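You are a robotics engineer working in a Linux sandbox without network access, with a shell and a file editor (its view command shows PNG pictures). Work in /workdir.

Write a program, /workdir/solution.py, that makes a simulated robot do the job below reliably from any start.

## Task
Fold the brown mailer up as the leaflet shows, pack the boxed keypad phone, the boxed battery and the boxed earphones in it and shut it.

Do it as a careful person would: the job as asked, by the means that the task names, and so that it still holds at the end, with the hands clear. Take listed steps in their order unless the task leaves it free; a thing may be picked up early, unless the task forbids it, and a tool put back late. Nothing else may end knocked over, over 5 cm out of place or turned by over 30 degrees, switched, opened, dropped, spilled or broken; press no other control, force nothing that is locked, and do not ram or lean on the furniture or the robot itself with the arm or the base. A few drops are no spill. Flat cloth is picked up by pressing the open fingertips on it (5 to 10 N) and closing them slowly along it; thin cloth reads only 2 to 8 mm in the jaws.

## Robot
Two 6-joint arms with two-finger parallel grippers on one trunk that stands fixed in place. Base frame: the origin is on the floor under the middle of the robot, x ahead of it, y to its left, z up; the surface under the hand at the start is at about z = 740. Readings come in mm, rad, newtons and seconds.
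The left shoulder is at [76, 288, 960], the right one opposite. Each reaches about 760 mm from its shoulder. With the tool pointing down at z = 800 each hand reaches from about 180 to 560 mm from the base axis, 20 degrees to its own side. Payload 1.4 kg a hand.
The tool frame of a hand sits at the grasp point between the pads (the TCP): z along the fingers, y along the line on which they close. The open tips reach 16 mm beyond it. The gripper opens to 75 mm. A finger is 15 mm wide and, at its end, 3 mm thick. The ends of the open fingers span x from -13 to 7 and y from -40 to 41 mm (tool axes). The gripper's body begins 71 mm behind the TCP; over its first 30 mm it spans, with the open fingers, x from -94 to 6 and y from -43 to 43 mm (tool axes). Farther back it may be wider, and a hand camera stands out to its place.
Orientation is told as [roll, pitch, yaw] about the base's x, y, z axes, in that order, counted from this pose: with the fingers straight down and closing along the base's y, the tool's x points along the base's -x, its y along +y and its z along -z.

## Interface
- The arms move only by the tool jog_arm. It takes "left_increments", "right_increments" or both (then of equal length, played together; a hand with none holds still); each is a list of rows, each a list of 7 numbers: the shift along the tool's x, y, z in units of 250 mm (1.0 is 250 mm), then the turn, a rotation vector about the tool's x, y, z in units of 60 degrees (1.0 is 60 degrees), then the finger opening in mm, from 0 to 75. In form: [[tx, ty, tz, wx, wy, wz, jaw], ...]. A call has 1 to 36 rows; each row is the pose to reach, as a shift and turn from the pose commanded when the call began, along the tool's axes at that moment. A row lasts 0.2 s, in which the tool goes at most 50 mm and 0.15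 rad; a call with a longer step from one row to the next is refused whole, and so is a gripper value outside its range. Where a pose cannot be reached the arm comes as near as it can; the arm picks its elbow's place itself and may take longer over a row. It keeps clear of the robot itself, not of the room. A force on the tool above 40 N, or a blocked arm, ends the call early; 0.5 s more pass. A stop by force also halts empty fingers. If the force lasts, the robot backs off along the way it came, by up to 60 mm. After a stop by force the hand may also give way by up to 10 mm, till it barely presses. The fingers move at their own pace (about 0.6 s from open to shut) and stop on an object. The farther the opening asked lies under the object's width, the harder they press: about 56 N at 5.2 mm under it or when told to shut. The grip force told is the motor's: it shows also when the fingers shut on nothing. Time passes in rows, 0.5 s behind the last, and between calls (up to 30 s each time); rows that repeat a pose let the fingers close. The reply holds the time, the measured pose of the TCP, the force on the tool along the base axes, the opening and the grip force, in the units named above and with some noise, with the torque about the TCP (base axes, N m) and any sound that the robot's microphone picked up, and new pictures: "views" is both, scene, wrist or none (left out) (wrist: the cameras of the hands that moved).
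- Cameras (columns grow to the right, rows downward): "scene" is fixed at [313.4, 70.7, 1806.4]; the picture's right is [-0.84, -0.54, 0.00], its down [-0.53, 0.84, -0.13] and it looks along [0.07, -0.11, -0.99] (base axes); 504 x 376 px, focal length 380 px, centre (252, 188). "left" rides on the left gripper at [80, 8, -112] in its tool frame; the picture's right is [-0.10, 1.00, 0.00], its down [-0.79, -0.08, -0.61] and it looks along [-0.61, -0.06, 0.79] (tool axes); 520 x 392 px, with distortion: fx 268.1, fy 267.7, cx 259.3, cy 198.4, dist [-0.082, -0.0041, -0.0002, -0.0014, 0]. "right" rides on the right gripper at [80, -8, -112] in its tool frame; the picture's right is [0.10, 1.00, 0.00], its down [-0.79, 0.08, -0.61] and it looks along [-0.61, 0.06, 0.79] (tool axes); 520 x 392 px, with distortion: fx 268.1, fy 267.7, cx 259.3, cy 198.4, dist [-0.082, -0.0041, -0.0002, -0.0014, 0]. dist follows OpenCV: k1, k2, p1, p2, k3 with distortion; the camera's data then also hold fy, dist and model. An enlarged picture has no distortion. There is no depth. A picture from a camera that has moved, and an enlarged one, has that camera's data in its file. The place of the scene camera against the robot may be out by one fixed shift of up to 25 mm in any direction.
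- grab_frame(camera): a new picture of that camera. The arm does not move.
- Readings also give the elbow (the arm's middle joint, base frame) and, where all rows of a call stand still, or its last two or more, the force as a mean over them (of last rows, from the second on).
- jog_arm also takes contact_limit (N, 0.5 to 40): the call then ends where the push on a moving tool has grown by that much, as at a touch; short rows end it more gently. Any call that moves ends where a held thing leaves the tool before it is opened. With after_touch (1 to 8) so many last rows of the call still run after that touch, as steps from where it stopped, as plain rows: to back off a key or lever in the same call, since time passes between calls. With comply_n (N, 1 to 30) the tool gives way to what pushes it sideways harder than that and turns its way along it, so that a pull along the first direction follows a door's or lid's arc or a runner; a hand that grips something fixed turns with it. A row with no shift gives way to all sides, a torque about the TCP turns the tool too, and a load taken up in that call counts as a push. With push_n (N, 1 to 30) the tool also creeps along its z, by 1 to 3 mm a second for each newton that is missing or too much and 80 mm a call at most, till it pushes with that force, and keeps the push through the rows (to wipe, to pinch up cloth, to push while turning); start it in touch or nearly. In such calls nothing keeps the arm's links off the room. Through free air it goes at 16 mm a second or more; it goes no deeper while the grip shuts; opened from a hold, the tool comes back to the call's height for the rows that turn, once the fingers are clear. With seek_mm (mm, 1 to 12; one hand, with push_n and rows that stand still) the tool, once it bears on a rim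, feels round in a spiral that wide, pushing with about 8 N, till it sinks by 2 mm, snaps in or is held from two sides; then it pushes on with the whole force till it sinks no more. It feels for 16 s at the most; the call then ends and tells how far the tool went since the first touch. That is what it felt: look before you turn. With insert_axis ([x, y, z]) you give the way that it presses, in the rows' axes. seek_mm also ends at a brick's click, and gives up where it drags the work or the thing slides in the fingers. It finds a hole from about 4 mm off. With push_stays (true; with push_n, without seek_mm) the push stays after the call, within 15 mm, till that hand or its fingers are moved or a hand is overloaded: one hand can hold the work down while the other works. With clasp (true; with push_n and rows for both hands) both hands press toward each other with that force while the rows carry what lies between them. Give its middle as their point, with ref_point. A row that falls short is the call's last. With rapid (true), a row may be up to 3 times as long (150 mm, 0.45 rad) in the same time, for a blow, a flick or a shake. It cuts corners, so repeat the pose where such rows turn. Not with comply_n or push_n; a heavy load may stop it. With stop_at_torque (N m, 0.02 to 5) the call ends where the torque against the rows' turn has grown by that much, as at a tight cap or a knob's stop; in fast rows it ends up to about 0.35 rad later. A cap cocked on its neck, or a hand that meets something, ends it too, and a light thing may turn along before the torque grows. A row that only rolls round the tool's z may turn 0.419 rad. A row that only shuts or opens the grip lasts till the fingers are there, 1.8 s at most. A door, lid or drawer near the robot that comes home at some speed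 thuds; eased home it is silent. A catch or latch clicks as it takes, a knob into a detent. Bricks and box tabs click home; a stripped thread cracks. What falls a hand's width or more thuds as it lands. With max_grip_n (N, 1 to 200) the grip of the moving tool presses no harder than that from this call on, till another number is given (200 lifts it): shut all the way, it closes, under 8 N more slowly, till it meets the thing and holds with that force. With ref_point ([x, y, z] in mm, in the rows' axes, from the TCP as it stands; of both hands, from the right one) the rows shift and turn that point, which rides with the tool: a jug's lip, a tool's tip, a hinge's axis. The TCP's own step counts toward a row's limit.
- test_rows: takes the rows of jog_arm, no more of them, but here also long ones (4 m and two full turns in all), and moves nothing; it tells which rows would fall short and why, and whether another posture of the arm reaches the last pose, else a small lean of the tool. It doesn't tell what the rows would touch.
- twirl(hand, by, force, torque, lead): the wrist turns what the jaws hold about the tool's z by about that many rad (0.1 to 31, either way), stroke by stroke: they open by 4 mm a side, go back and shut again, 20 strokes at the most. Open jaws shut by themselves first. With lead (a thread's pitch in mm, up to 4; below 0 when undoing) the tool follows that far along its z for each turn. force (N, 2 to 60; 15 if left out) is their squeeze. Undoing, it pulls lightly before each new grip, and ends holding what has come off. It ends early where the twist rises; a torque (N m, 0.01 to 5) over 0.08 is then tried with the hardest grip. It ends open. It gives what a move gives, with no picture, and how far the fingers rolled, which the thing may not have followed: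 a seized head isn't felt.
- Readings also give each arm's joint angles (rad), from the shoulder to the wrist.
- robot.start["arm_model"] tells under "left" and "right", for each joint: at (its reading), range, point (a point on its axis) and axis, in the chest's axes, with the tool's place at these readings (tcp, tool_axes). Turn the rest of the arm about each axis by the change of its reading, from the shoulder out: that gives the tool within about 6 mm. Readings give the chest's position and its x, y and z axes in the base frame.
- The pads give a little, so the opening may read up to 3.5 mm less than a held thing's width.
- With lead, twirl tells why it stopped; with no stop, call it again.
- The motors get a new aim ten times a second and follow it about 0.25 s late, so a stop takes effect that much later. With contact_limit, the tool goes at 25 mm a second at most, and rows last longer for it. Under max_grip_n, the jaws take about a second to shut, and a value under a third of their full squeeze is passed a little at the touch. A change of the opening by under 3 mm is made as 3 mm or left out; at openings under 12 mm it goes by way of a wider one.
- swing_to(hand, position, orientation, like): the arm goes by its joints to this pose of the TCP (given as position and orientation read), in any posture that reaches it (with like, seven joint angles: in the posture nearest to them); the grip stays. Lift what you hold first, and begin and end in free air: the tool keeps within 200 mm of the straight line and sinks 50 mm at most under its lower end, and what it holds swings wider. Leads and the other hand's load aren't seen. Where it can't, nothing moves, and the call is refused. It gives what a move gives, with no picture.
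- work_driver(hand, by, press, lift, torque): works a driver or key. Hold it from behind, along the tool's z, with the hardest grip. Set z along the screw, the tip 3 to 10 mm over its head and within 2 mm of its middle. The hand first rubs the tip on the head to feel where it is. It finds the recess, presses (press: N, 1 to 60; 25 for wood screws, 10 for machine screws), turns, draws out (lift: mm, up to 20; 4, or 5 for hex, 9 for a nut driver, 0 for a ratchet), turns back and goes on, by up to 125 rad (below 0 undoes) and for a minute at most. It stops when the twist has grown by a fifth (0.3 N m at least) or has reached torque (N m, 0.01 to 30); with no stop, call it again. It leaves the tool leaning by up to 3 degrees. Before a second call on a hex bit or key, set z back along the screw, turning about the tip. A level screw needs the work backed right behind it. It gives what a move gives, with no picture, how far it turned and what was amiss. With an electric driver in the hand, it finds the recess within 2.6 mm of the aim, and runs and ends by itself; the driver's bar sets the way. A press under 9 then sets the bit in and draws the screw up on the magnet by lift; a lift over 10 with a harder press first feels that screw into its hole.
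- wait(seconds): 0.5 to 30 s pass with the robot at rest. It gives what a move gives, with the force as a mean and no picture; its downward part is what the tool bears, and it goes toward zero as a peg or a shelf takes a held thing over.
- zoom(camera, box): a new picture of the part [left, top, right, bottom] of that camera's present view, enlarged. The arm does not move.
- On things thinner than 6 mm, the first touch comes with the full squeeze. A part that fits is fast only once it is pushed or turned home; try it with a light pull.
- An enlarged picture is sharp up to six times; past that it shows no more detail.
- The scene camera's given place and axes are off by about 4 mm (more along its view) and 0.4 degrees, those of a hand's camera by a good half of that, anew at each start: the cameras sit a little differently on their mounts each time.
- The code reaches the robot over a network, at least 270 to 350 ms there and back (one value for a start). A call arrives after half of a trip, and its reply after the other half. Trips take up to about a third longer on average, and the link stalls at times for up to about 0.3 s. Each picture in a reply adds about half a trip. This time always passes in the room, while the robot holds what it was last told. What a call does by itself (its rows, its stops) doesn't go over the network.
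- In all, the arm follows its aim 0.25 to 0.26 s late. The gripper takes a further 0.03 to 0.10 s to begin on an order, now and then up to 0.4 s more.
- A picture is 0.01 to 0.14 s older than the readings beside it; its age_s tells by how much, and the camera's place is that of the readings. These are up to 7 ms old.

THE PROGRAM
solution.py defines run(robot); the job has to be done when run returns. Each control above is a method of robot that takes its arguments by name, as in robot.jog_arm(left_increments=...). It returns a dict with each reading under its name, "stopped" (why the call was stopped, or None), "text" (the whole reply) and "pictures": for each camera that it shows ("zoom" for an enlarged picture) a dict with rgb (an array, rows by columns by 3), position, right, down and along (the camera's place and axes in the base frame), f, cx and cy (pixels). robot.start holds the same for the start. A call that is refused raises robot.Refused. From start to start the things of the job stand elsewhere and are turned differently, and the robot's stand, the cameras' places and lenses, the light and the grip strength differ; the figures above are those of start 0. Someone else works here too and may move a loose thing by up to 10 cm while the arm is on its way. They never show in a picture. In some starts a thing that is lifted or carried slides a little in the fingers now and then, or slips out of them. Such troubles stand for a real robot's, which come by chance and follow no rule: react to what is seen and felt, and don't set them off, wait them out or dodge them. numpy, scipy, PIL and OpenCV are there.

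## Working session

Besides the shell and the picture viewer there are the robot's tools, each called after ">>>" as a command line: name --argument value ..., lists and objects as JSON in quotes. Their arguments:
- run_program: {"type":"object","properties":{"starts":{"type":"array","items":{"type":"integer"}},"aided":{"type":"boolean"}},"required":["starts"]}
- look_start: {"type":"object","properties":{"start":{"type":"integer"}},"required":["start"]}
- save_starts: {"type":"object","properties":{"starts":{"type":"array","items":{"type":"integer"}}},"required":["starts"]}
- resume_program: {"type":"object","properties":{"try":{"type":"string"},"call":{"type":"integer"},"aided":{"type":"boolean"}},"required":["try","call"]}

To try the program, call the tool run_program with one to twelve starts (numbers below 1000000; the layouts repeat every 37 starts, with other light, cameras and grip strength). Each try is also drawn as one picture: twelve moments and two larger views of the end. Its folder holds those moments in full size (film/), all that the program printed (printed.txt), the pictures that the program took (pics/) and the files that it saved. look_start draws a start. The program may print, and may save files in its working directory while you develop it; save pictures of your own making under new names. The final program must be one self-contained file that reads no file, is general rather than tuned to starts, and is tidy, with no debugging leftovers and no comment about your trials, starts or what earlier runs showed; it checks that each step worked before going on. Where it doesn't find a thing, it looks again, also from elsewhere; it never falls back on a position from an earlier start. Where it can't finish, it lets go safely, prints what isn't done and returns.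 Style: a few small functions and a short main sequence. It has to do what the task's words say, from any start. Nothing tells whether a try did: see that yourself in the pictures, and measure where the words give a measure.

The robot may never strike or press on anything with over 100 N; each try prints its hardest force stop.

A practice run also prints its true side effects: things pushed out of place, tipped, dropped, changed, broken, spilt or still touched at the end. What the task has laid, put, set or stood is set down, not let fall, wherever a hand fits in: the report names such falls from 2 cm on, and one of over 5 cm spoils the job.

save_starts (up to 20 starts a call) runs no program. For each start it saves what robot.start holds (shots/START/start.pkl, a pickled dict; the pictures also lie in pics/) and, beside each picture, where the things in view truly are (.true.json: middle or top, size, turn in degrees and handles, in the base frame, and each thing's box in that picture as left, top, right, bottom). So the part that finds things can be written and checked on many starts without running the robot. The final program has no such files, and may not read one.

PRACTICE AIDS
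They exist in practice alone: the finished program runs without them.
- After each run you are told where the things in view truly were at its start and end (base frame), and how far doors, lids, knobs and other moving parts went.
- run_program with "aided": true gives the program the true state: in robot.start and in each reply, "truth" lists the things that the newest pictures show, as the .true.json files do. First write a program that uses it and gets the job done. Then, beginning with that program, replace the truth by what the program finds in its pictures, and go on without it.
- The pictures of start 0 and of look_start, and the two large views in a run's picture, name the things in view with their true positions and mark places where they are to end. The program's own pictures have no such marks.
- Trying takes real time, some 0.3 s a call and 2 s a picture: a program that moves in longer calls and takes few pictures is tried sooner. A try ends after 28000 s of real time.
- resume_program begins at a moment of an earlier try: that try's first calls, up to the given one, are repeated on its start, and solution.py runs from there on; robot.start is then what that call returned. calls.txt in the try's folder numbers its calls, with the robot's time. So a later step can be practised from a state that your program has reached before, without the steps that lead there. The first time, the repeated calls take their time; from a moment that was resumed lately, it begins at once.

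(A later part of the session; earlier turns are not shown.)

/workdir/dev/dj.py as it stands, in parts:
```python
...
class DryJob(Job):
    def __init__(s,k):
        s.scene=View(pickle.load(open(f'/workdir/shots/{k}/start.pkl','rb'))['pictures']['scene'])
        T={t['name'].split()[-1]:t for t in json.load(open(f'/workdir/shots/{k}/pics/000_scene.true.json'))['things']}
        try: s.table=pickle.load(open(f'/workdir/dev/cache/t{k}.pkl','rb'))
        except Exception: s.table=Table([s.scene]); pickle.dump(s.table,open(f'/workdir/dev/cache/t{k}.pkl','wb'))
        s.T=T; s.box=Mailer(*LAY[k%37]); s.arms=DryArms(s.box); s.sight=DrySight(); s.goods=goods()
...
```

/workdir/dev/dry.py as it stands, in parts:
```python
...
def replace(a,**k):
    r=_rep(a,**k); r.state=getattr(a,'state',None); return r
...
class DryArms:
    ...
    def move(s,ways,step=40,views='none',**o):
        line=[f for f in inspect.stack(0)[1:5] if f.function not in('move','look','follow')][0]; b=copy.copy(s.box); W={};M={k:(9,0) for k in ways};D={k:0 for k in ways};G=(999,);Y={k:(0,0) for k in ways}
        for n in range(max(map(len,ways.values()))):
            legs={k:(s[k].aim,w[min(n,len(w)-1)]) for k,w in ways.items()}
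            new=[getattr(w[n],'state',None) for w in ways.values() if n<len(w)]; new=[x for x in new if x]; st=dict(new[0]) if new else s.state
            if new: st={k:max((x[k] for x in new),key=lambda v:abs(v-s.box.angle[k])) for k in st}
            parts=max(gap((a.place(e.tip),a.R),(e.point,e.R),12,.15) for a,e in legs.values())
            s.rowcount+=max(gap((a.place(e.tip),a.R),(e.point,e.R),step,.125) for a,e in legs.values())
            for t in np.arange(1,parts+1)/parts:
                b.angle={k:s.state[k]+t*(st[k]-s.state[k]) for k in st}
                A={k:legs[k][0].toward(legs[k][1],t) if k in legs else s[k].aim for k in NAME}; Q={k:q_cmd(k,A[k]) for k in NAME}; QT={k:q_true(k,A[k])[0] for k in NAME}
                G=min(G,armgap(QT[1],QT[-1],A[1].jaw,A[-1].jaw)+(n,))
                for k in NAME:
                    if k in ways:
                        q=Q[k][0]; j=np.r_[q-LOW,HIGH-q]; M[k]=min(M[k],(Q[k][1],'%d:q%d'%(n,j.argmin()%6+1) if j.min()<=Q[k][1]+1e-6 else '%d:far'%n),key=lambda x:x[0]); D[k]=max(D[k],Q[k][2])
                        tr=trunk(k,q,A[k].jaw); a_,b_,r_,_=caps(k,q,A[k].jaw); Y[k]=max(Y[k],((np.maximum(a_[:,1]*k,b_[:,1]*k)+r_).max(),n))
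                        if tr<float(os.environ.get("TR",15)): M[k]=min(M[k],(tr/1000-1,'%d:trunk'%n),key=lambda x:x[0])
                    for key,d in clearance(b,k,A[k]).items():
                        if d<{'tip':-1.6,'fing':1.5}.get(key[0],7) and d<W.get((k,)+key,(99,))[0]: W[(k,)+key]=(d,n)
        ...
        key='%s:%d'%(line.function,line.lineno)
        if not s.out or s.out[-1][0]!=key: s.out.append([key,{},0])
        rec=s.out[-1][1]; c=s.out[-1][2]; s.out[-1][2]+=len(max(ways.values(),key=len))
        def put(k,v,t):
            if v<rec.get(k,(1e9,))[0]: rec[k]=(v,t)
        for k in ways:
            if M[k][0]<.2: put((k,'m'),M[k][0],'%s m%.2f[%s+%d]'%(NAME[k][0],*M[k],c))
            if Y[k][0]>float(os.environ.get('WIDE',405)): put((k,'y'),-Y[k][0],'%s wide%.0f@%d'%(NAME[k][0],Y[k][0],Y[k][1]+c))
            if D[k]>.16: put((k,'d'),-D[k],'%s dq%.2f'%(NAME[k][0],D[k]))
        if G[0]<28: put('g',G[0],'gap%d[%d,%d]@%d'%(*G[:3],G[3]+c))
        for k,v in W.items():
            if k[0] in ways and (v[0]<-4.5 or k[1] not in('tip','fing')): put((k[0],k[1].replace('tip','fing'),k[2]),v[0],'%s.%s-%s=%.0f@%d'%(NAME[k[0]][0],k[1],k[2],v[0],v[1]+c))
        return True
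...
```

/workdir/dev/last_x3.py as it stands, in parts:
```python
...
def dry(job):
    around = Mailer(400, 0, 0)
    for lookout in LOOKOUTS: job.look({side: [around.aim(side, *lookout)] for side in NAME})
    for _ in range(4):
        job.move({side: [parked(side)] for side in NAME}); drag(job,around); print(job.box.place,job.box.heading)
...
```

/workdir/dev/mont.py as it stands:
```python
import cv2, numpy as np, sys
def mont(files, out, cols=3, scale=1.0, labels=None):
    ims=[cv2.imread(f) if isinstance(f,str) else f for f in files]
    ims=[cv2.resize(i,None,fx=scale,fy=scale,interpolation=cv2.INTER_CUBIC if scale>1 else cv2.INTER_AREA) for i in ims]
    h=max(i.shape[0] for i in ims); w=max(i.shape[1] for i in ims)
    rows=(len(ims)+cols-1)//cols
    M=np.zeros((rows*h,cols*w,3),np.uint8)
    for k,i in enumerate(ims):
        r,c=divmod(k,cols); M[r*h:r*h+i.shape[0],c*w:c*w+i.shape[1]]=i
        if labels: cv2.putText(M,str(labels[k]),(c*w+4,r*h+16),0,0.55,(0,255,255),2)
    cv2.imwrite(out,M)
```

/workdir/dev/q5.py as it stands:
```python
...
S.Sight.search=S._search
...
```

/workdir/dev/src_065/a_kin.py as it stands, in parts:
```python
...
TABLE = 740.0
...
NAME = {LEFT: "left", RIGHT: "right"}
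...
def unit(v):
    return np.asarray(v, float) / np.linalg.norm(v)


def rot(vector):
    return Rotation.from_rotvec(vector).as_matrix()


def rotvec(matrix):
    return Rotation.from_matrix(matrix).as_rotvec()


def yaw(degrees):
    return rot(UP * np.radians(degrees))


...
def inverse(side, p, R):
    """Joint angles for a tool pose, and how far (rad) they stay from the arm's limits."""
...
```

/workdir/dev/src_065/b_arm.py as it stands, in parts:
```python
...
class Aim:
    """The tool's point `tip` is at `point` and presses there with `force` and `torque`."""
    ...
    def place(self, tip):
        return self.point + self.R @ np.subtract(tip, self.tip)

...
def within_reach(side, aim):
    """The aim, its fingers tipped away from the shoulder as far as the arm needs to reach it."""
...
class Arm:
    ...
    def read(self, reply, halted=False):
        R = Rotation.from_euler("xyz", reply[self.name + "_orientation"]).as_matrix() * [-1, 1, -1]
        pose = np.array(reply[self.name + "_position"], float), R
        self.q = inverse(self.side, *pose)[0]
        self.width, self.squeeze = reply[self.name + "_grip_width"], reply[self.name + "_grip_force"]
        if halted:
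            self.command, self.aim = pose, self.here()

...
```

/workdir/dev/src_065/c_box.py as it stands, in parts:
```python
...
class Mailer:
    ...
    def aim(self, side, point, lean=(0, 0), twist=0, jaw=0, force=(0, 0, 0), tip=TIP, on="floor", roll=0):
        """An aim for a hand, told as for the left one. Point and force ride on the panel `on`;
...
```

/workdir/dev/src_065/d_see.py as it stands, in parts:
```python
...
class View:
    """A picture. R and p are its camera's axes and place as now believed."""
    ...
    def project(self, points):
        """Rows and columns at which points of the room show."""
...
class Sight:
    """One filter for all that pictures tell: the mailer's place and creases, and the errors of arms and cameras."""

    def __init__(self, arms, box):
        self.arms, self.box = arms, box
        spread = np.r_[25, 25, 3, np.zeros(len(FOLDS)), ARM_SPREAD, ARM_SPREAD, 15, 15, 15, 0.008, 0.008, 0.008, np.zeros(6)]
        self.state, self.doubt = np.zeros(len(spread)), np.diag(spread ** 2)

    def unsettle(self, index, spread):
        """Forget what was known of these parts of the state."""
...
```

View /workdir/dev/a.png

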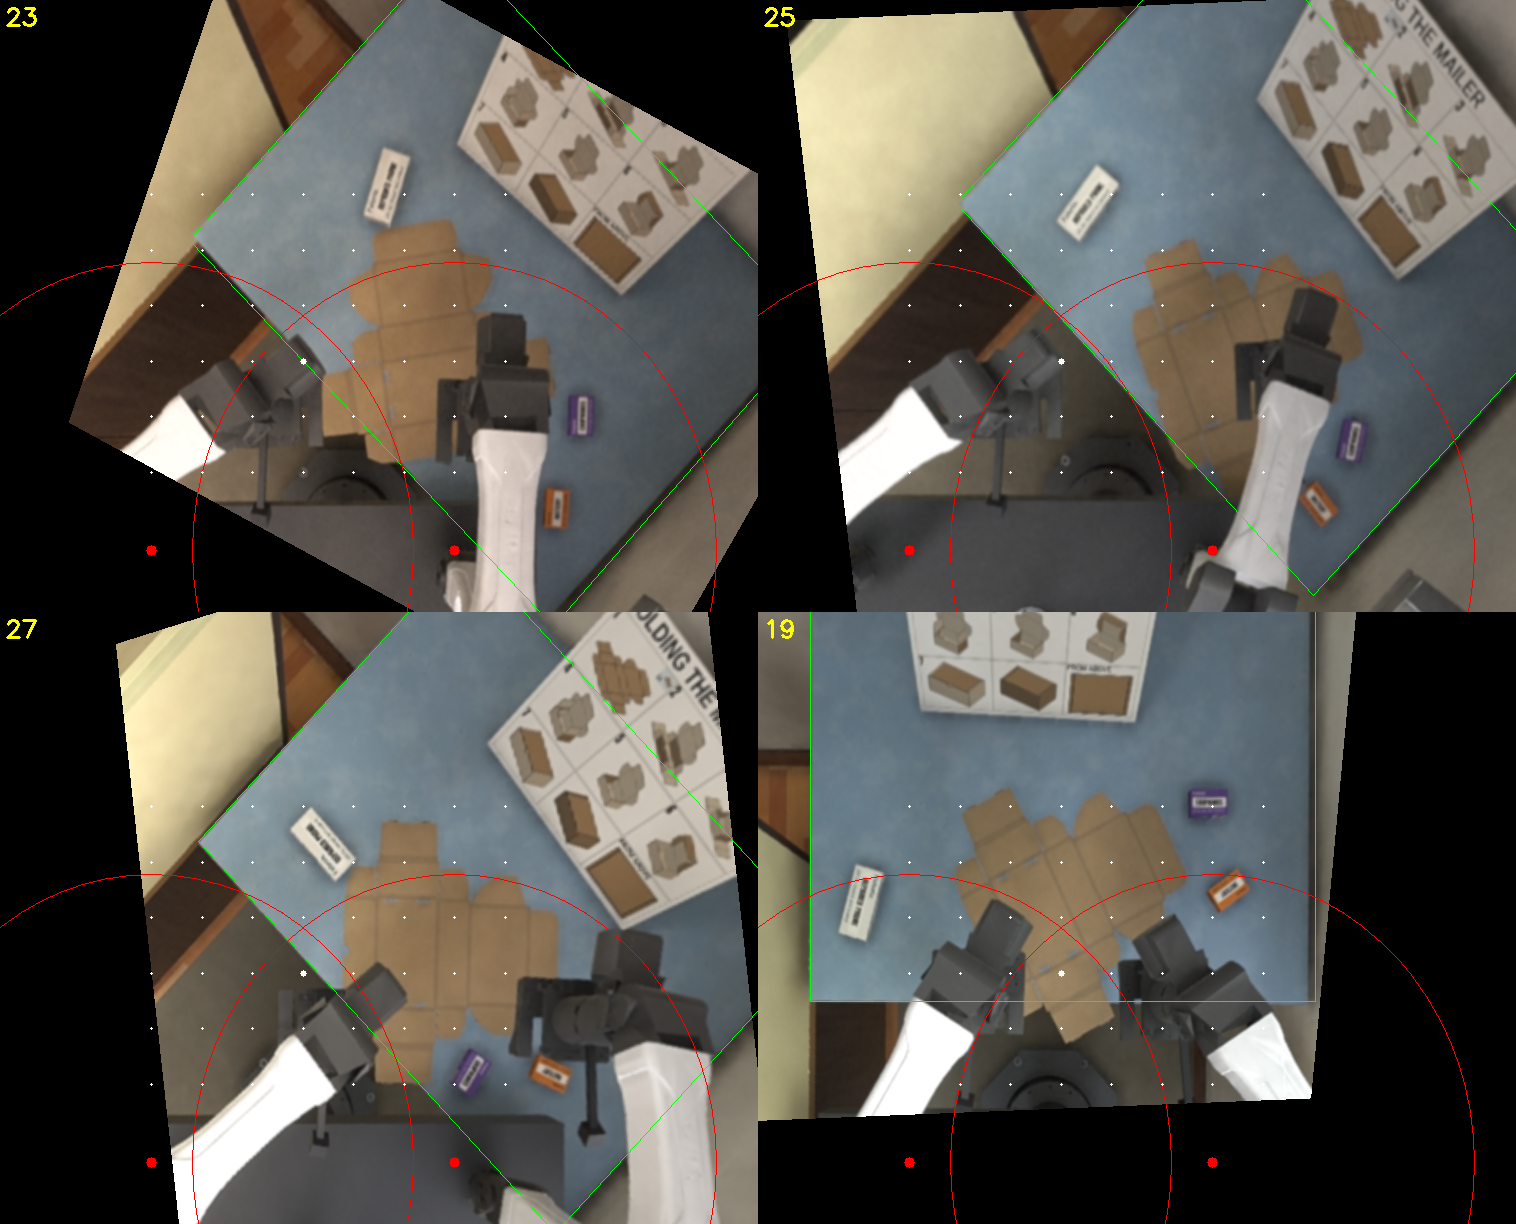

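```bash
cd /workdir; cat > dev/place.py <<'E'
# all aims of all actions in the box frame -> dev/aims.pkl
import sys,pickle,os; sys.argv=['x','x23']; 
src=open('/workdir/dry').read()
import inspect
sys.path.insert(0,'/workdir/dev'); import dry as D
REC=[]
def mv(s,ways,step=40,views='none',**o):
    names=[f.function for f in inspect.stack(0)[1:8] if f.function not in('move','look','follow','<module>','main','<lambda>')]
    line=[f for f in inspect.stack(0)[1:5] if f.function not in('move','look','follow')][0]
    for k,w in ways.items():
        for a in w:
            W=D.yaw(-s.box.heading); REC.append((names[-1] if names else 'main',line.function,line.lineno,k,W@(a.point-s.box.place),W@a.R,a.tip,W@D.np.array(a.force,float)))
        s[k].aim=w[-1]
    s.all.append((0,0,dict(s.state),0)); return True
D.DryArms.move=mv
exec(src)
pickle.dump(REC,open('/workdir/dev/aims.pkl','wb')); print(len(REC))
E
python dev/place.py | tail -2; cat > dev/place2.py <<'E'
import sys,pickle; sys.path.insert(0,'/workdir/dev')
from dry import *
from itertools import groupby
REC=pickle.load(open('/workdir/dev/aims.pkl','rb'))
def need(side,aim):
    axis = unit(np.cross(aim.R[:, 2], aim.point - [60, 300 * side, 960]))
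    for t in range(0,60,4):
        a=Aim(aim.point,rot(np.radians(t)*axis)@aim.R,0,aim.tip)
        if inverse(side,a.place((0,0,0)),a.R)[1]>0.05: return t
    return 99
groups=[(k,list(g)) for k,g in groupby(REC,lambda r:r[0])]
P=[eval(a) for a in sys.argv[1:]]
print(' '*12,*['%-14s'%str(p).replace(' ','') for p in P])
for name,g in groups:
    if name in('main','let_go'): continue
    row=[]
    for x,y,h in P:
        W=yaw(h); out={}
        for r in g:
            if r[4][2]<135 or r[7].any(): out[r[3]]=max(out.get(r[3],0),need(r[3],Aim(W@r[4]+[x,y,TABLE],W@r[5],0,r[6])))
        row.append('%-14s'%' '.join('%s%d'%(NAME[s][0],out[s]) for s in NAME if s in out))
    print('%-12s'%name,*row)
E
python dev/place2.py 422,-10,0 440,-110,0 440,-110,-15 440,-110,-30 440,-110,15 400,-150,-20 400,-150,-40 480,-70,0 450,-150,0 450,-150,-20
```

```text
rows 0 aims 251
861
             (422,-10,0)    (440,-110,0)   (440,-110,-15) (440,-110,-30) (440,-110,15)  (400,-150,-20) (400,-150,-40) (480,-70,0)    (450,-150,0)   (450,-150,-20)
pry          l0 r0          l0 r0          l4 r0          l24 r0         l0 r0          l4 r0          l32 r0         l0 r0          l0 r0          l16 r0        
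push_back    l4 r0          l8 r0          l24 r0         l52 r0         l0 r0          l24 r0         l99 r0         l12 r0         l16 r0         l40 r0        
pry          l0 r0          l0 r0          l0 r0          l4 r0          l8 r0          l0 r0          l8 r0          l0 r0          l0 r0          l0 r0         
push_front   l99 r0         l0 r0          l0 r0          l0 r0          l20 r0         l0 r0          l0 r0          l0 r0          l0 r0          l0 r0         
hold_front   r0             r0             r0             r0             r0             r0             r0             r0             r0             r0            
bend         l0             l0             l12            l32            l0             l12            l40            l0             l0             l24           
hold_front   l0             l0             l0             l0             l0             l0             l8             l0             l0             l0            
bend         r0             r16            r44            r99            r32            r52            r99            r8             r24            r44           
hold_front   r0             r0             r0             r0             r0             r0             r0             r0             r0             r0            
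square_back  l0             l0             l16            l36            l0             l16            l44            l4             l0             l24           
lift_side    l0             l0             l0             l8             l0             l0             l16            l0             l0             l4            
roll_side    l0             l0             l0             l4             l0             l0             l12            l0             l0             l0            
lock_side    l0             l0             l0             l0             l0             l0             l0             l0             l0             l0            
press_rim    l0             l0             l0             l12            l0             l0             l16            l0             l0             l4            
hold_front   l0             l0             l0             l0             l0             l0             l8             l0             l0             l0            
square_back  r0             r8             r0             r0             r24            r0             r0             r12            r12            r0            
lift_side    r0             r0             r0             r0             r0             r0             r0             r0             r0             r0            
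roll_side    r0             r0             r0             r0             r0             r0             r99            r0             r0             r0            
lock_side    r0             r0             r0             r0             r0             r0             r0             r0             r0             r0            
press_rim    r0             r0             r0             r0             r0             r0             r99            r0             r0             r0            
fold_tuck    l0 r0          l8 r0          l16 r0         l24 r99        l0 r4          l16 r0         l28 r99        l12 r0         l12 r0         l24 r0        
fold_wing    l0 r0          l0 r4          l12 r0         l32 r0         l0 r20         l12 r0         l36 r99        l0 r8          l0 r8          l20 r0        
tuck_in      l0 r0          l0 r4          l8 r0          l20 r0         l0 r20         l12 r0         l24 r0         l4 r8          l8 r8          l20 r0        
```

```bash
cd /workdir; python - <<'E'
s=open('dev/dry.py').read()
s=s.replace("for k in NAME}; Q={k:q_cmd","for k in NAME}; A0=A; A={k:within_reach(k,A[k]) for k in A}; TL={k:max(TL[k],(np.degrees(np.linalg.norm(rotvec(A[k].R@A0[k].R.T))),n)) for k in ways}; Q={k:q_cmd").replace("G=(999,);","G=(999,);TL={k:(0,0) for k in ways};").replace("""            if D[k]>.16:""","""            if TL[k][0]>1: put((k,'t'),-TL[k][0],'%s tilt%.0f@%d'%(NAME[k][0],TL[k][0],TL[k][1]+c))
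            if D[k]>.16:""")
open('dev/dry.py','w').write(s)
E
(WIDE=999 ./dry x23 > /tmp/d0.txt 2>&1 &  OFF=48,-122,0 WIDE=999 ./dry x23 > /tmp/d1.txt 2>&1 & OFF=25,-95,0 WIDE=999 ./dry x23 > /tmp/d2.txt 2>&1 & wait); cat /tmp/d0.txt; echo; grep -E "tilt| m-|m0.0|dq|gap" /tmp/d1.txt; nproc
```

```text
pry:137 l.fing-beL=-8@1
pry:138 l.tip-beL=-6@0
pry:139 l.tip-beL=-13@2
pry:140 l.tip-beL=-13@1
push_back:169 l.body-table=5@0
pry:137 l.fing-feL=-7@2
pry:138 l.tip-feL=-6@0
pry:139 l.tip-feL=-13@2
pry:140 l.tip-feL=-10@1
push_front:192 l m0.19[0:q3+0]
push_front:195 gap15[8,15]@7 r.body-fro=2@4 l.tip-fro=-5@7
push_front:196 gap18[8,15]@0
hold_front:71 r.tip-fro=-8@3
hold_front:77 r.tip-fro=-8@0
bend:227 l.tip-beL=-13@0
bend:229 l.tip-beL=-14@0
bend:226 l m0.17[0:q6+0]
bend:227 l.tip-beL=-13@0
bend:229 l.tip-beL=-14@0
bend:226 l m0.16[1:q3+0]
bend:227 l m0.17[0:q3+0] l.tip-feL=-10@0
let_go:84 r.tip-fro=-10@0
hold_front:71 l.tip-fro=-10@3
hold_front:77 l.tip-fro=-10@0
bend:227 r.tip-beR=-13@0
bend:229 r.tip-beR=-14@0
bend:226 r m0.09[0:q6+0]
bend:227 r.tip-beR=-13@0
bend:229 r.tip-beR=-14@0
bend:226 r m0.14[1:q3+0]
bend:227 r m0.15[0:q3+0] r.tip-feR=-10@0
let_go:84 l.tip-fro=-10@0
hold_front:71 r.tip-fro=-10@3
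hold_front:77 r.tip-fro=-10@0
square_back:30 l.tip-wL=-7@0
square_back:31 l.tip-wL=-7@0
lock_side:95 l.tip-iL=-13@2
lock_side:99 l.fing-iL=-17@2 l.fing-rL=-46@2
lock_side:100 l.fing-iL=-14@0
ease_in:78 l.fing-iL=-17@10 l.fing-rL=-13@10
ease_in:81 l.fing-rL=-13@0 l.fing-iL=-17@0
ease_in:82 l.fing-iL=-17@0
ease_in:83 l.fing-iL=-17@0
lock_side:103 l.fing-iL=-14@0
lock_side:104 l.fing-iL=-13@0
lock_side:99 l.fing-iL=-17@2 l.fing-rL=-46@2
lock_side:100 l.fing-iL=-14@0
slide_in:88 l.tip-feL=-15@0 l.tip-oL=-14@0 l.fing-rL=-46@0 l.fing-iL=-14@0
slide_in:89 l.tip-feL=-15@0 l.tip-oL=-14@0 l.fing-rL=-46@0 l.fing-iL=-14@0
slide_in:90 l.tip-feL=-15@0 l.tip-oL=-14@0 l.fing-rL=-46@0 l.fing-iL=-14@0
lock_side:103 l.tip-feL=-14@0 l.tip-oL=-12@0 l.fing-rL=-44@0 l.fing-iL=-14@0
lock_side:104 l.fing-iL=-13@0
lock_side:99 l.fing-iL=-17@2 l.fing-rL=-46@2
lock_side:100 l.fing-iL=-14@0
ease_in:78 l.fing-iL=-17@10 l.fing-rL=-13@10
ease_in:81 l.fing-rL=-13@0 l.fing-iL=-17@0
ease_in:82 l.fing-iL=-17@0
ease_in:83 l.fing-iL=-17@0
lock_side:103 l.fing-iL=-14@0
lock_side:104 l.fing-iL=-13@0
lock_side:105 l.tip-iL=-7@0
let_go:84 r.tip-fro=-10@0
hold_front:71 l.tip-fro=-10@3
hold_front:77 l.tip-fro=-10@0
square_back:30 r.tip-wR=-7@0
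square_back:31 r.tip-wR=-7@0
lock_side:95 r.tip-iR=-13@2
lock_side:99 r.fing-iR=-17@2 r.fing-rR=-46@2
lock_side:100 r.fing-iR=-14@0
ease_in:78 r.fing-iR=-17@10 r.fing-rR=-13@10
ease_in:81 r.fing-rR=-13@0 r.fing-iR=-17@0
ease_in:82 r.fing-iR=-17@0
ease_in:83 r.fing-iR=-17@0
lock_side:103 r.fing-iR=-14@0
lock_side:104 r.fing-iR=-13@0
lock_side:99 r.fing-iR=-17@2 r.fing-rR=-46@2
lock_side:100 r.fing-iR=-14@0
slide_in:88 r.tip-feR=-15@0 r.tip-oR=-14@0 r.fing-rR=-46@0 r.fing-iR=-14@0
slide_in:89 r.tip-feR=-15@0 r.tip-oR=-14@0 r.fing-rR=-46@0 r.fing-iR=-14@0
slide_in:90 r.tip-feR=-15@0 r.tip-oR=-14@0 r.fing-rR=-46@0 r.fing-iR=-14@0
lock_side:103 r.tip-feR=-14@0 r.tip-oR=-12@0 r.fing-rR=-44@0 r.fing-iR=-14@0
lock_side:104 r.fing-iR=-13@0
lock_side:99 r.fing-iR=-17@2 r.fing-rR=-46@2
lock_side:100 r.fing-iR=-14@0
ease_in:78 r.fing-iR=-17@10 r.fing-rR=-13@10
ease_in:81 r.fing-rR=-13@0 r.fing-iR=-17@0
ease_in:82 r.fing-iR=-17@0
ease_in:83 r.fing-iR=-17@0
lock_side:103 r.fing-iR=-14@0
lock_side:104 r.fing-iR=-13@0
lock_side:105 r.tip-iR=-7@0
let_go:84 l.tip-fro=-10@0
fold_tuck:26 r.fing-wR=-14@2
bend:226 l.tip-tuc=-6@1
bend:227 l.tip-tuc=-13@0
bend:229 l.tip-tuc=-13@0
fold_tuck:30 r.tip-lid=-10@0 r.fing-wR=-22@0
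hold_front:71 r.tip-fro=-5@3
hold_front:77 r.tip-fro=-5@0
bend:227 l.tip-wL=-7@0
let_go:84 r.tip-fro=-7@0
hold_front:71 l.tip-fro=-8@3
hold_front:77 l.tip-fro=-8@0
bend:227 r.tip-wR=-7@0
let_go:84 l.tip-fro=-7@0
tuck_in:63 r.body-bac=1@0 r.body-lid=0@0 r.body-beR=2@0 r.body-oR=3@0 r.body-wR=2@0
tuck_in:64 r dq0.16 r.body-bac=1@0 r.body-lid=1@0 r.body-beR=3@0 r.body-oR=3@0 r.body-wR=3@0
tuck_in:76 r.body-bac=3@0 r.body-lid=4@0 r.body-beR=5@0 r.body-oR=5@0 r.body-wR=6@0
rows 1894 aims 804

push_back:171 l m0.10[0:far+5] l tilt10@4
push_back:173 l m0.10[0:far+0] l tilt10@1
push_front:195 gap15[8,15]@7 r.body-fro=2@4 l.tip-fro=-5@7
push_front:196 gap18[8,15]@0
measure:23 r m0.08[0:q4+0] r tilt4@0
hold_front:70 r m0.08[0:q4+0] r tilt4@0
bend:226 r m0.09[0:q6+0]
tuck_in:64 r dq0.16 r.body-bac=1@0 r.body-lid=1@0 r.body-beR=3@0 r.body-oR=3@0 r.body-wR=3@0
2
```

```bash
cd /workdir; ls -t dev/*.py | head -20; grep -l fake_goods dev/*.py; cat dev/x24.py; cat $(grep -l fake_goods dev/x*.py | tail -1)
```

```text
dev/dry.py
dev/place2.py
dev/place.py
dev/lock.py
dev/full.py
dev/x23.py
dev/resee.py
dev/vw.py
dev/harness.py
dev/clear.py
dev/cal2.py
dev/cal.py
dev/foot.py
dev/side.py
dev/q5.py
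dev/q4.py
dev/x24.py
dev/ed.py
dev/q3.py
dev/jumps.py
dev/x18.py
dev/x19.py
def main(job):
    b=job.box; job.arms.clicks=0
    b.angle.update({BACK:85,FRONT:89,**{ear(w,s):85 for w in END for s in NAME}})
    job.measure=lambda w,f:job.move(w)
    b.angle.update({('outer',1):51,('rim',1):50,('inner',1):60}); job.arms.state=dict(b.angle); job.move({s:[aside(job,s)] for s in NAME})
    print(fold_side(job,1), len(job.arms.all)); print(fold_side(job,1))
def main(job):
    for good in job.goods: pack(job,good); note('packed '+fmt(job.box.local(LEFT,good.place))+' %.0f'%good.heading)
    checkpoint('packed')
    lids(job)
def lids(job):
    for side in NAME: fold_wing(job,side)
    checkpoint('wings')
    fold_tuck(job); checkpoint('creased')
    tuck_in(job); press_lid(job)
    job.overview(job.box.place,200)
def PRE(job):
    job.box.angle.update({BACK:88,FRONT:89,LID:1,**{ear(w,s):89 for w in END for s in NAME},**{(n,s):a for n,a in (('outer',90),('rim',81),('inner',98)) for s in NAME}}); job.arms.state=dict(job.box.angle); job.move({s:[aside(job,s)] for s in NAME})
    fake_goods(job,int(o.get('k',30)))
RESUME=('051_start30','side-1')
```

```bash
cd /workdir; cat dev/x18.py; grep -l "place_blank\|stroke(" dev/*.py | head; cat dev/q5.py | head -50
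```

```text
def main(job):
    if not hasattr(job,'table'): job.table=Table([job.scene]); job.goods=goods()
    for good in job.goods: pack(job,good); note('packed '+fmt(job.box.local(LEFT,good.place))+' %.0f'%good.heading)
    checkpoint('packed'); job.overview(job.box.place,200)
def PRE(job):
    job.box.angle.update({BACK:88,FRONT:89,LID:1,**{ear(w,s):89 for w in END for s in NAME},**{(n,s):a for n,a in (('outer',90),('rim',81),('inner',98)) for s in NAME}}); job.arms.state=dict(job.box.angle); job.move({s:[aside(job,s)] for s in NAME})
    fake_goods(job,int(o.get('k',30)))
RESUME=('051_start30','side-1')
dev/last_x3.py
dev/p11.py
dev/x3.py
import pickle,sys,resource,time
sys.path.insert(0,'/workdir')
import solution as S
S.Sight.search=S._search
print(rss())
class R: start=pickle.load(open('/workdir/shots/5/start.pkl','rb'))
t=time.process_time(); j=S.Job(R); print(rss(),time.process_time()-t,j.box.place,j.box.heading)
t=time.process_time(); print(j.sight.search([j.scene],{},(40,40,20,12,6,3)),j.box.place,j.box.heading,time.process_time()-t,rss())
for d in ((90,40,10),(-60,-80,-15),(0,100,20)):
    j.box.place[:2]+=d[:2]; j.box.heading+=d[2]; print(j.sight.search([j.scene],{},(40,40,20,12,6,3)),j.box.place,j.box.heading)
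```

```bash
cd /workdir; python - <<'E'
import sys,pickle,json; sys.path.insert(0,'/workdir/dev')
from dry import *
ims=[]
for k in (27,25,23,5):
    v=View(pickle.load(open(f'/workdir/shots/{k}/start.pkl','rb'))['pictures']['scene'])
    im=cv2.resize(np.uint8((v.rgb/255)**.6*255).clip(0,255)[...,::-1],None,fx=1.5,fy=1.5)
    for y in range(-500,501,100):
        for z,c in ((875,(0,255,0)),):
            r,cc=v.project(np.array([[163.,y,z]])); cv2.circle(im,(int(cc[0]*1.5),int(r[0]*1.5)),2,c,-1); cv2.putText(im,str(y),(int(cc[0]*1.5),int(r[0]*1.5)-4),0,.35,c,1)
    ims.append(im); print(k,v.p)
cv2.imwrite('dev/a.png',np.vstack([np.hstack(ims[:2]),np.hstack(ims[2:])]))
E
```

```text
27 [ 361.2   -3.8 1719.2]
25 [ 304.9 -282.1 1787.9]
23 [ 282.6 -218.6 1769.5]
5 [ 204.5 -247.7 1768.6]
```

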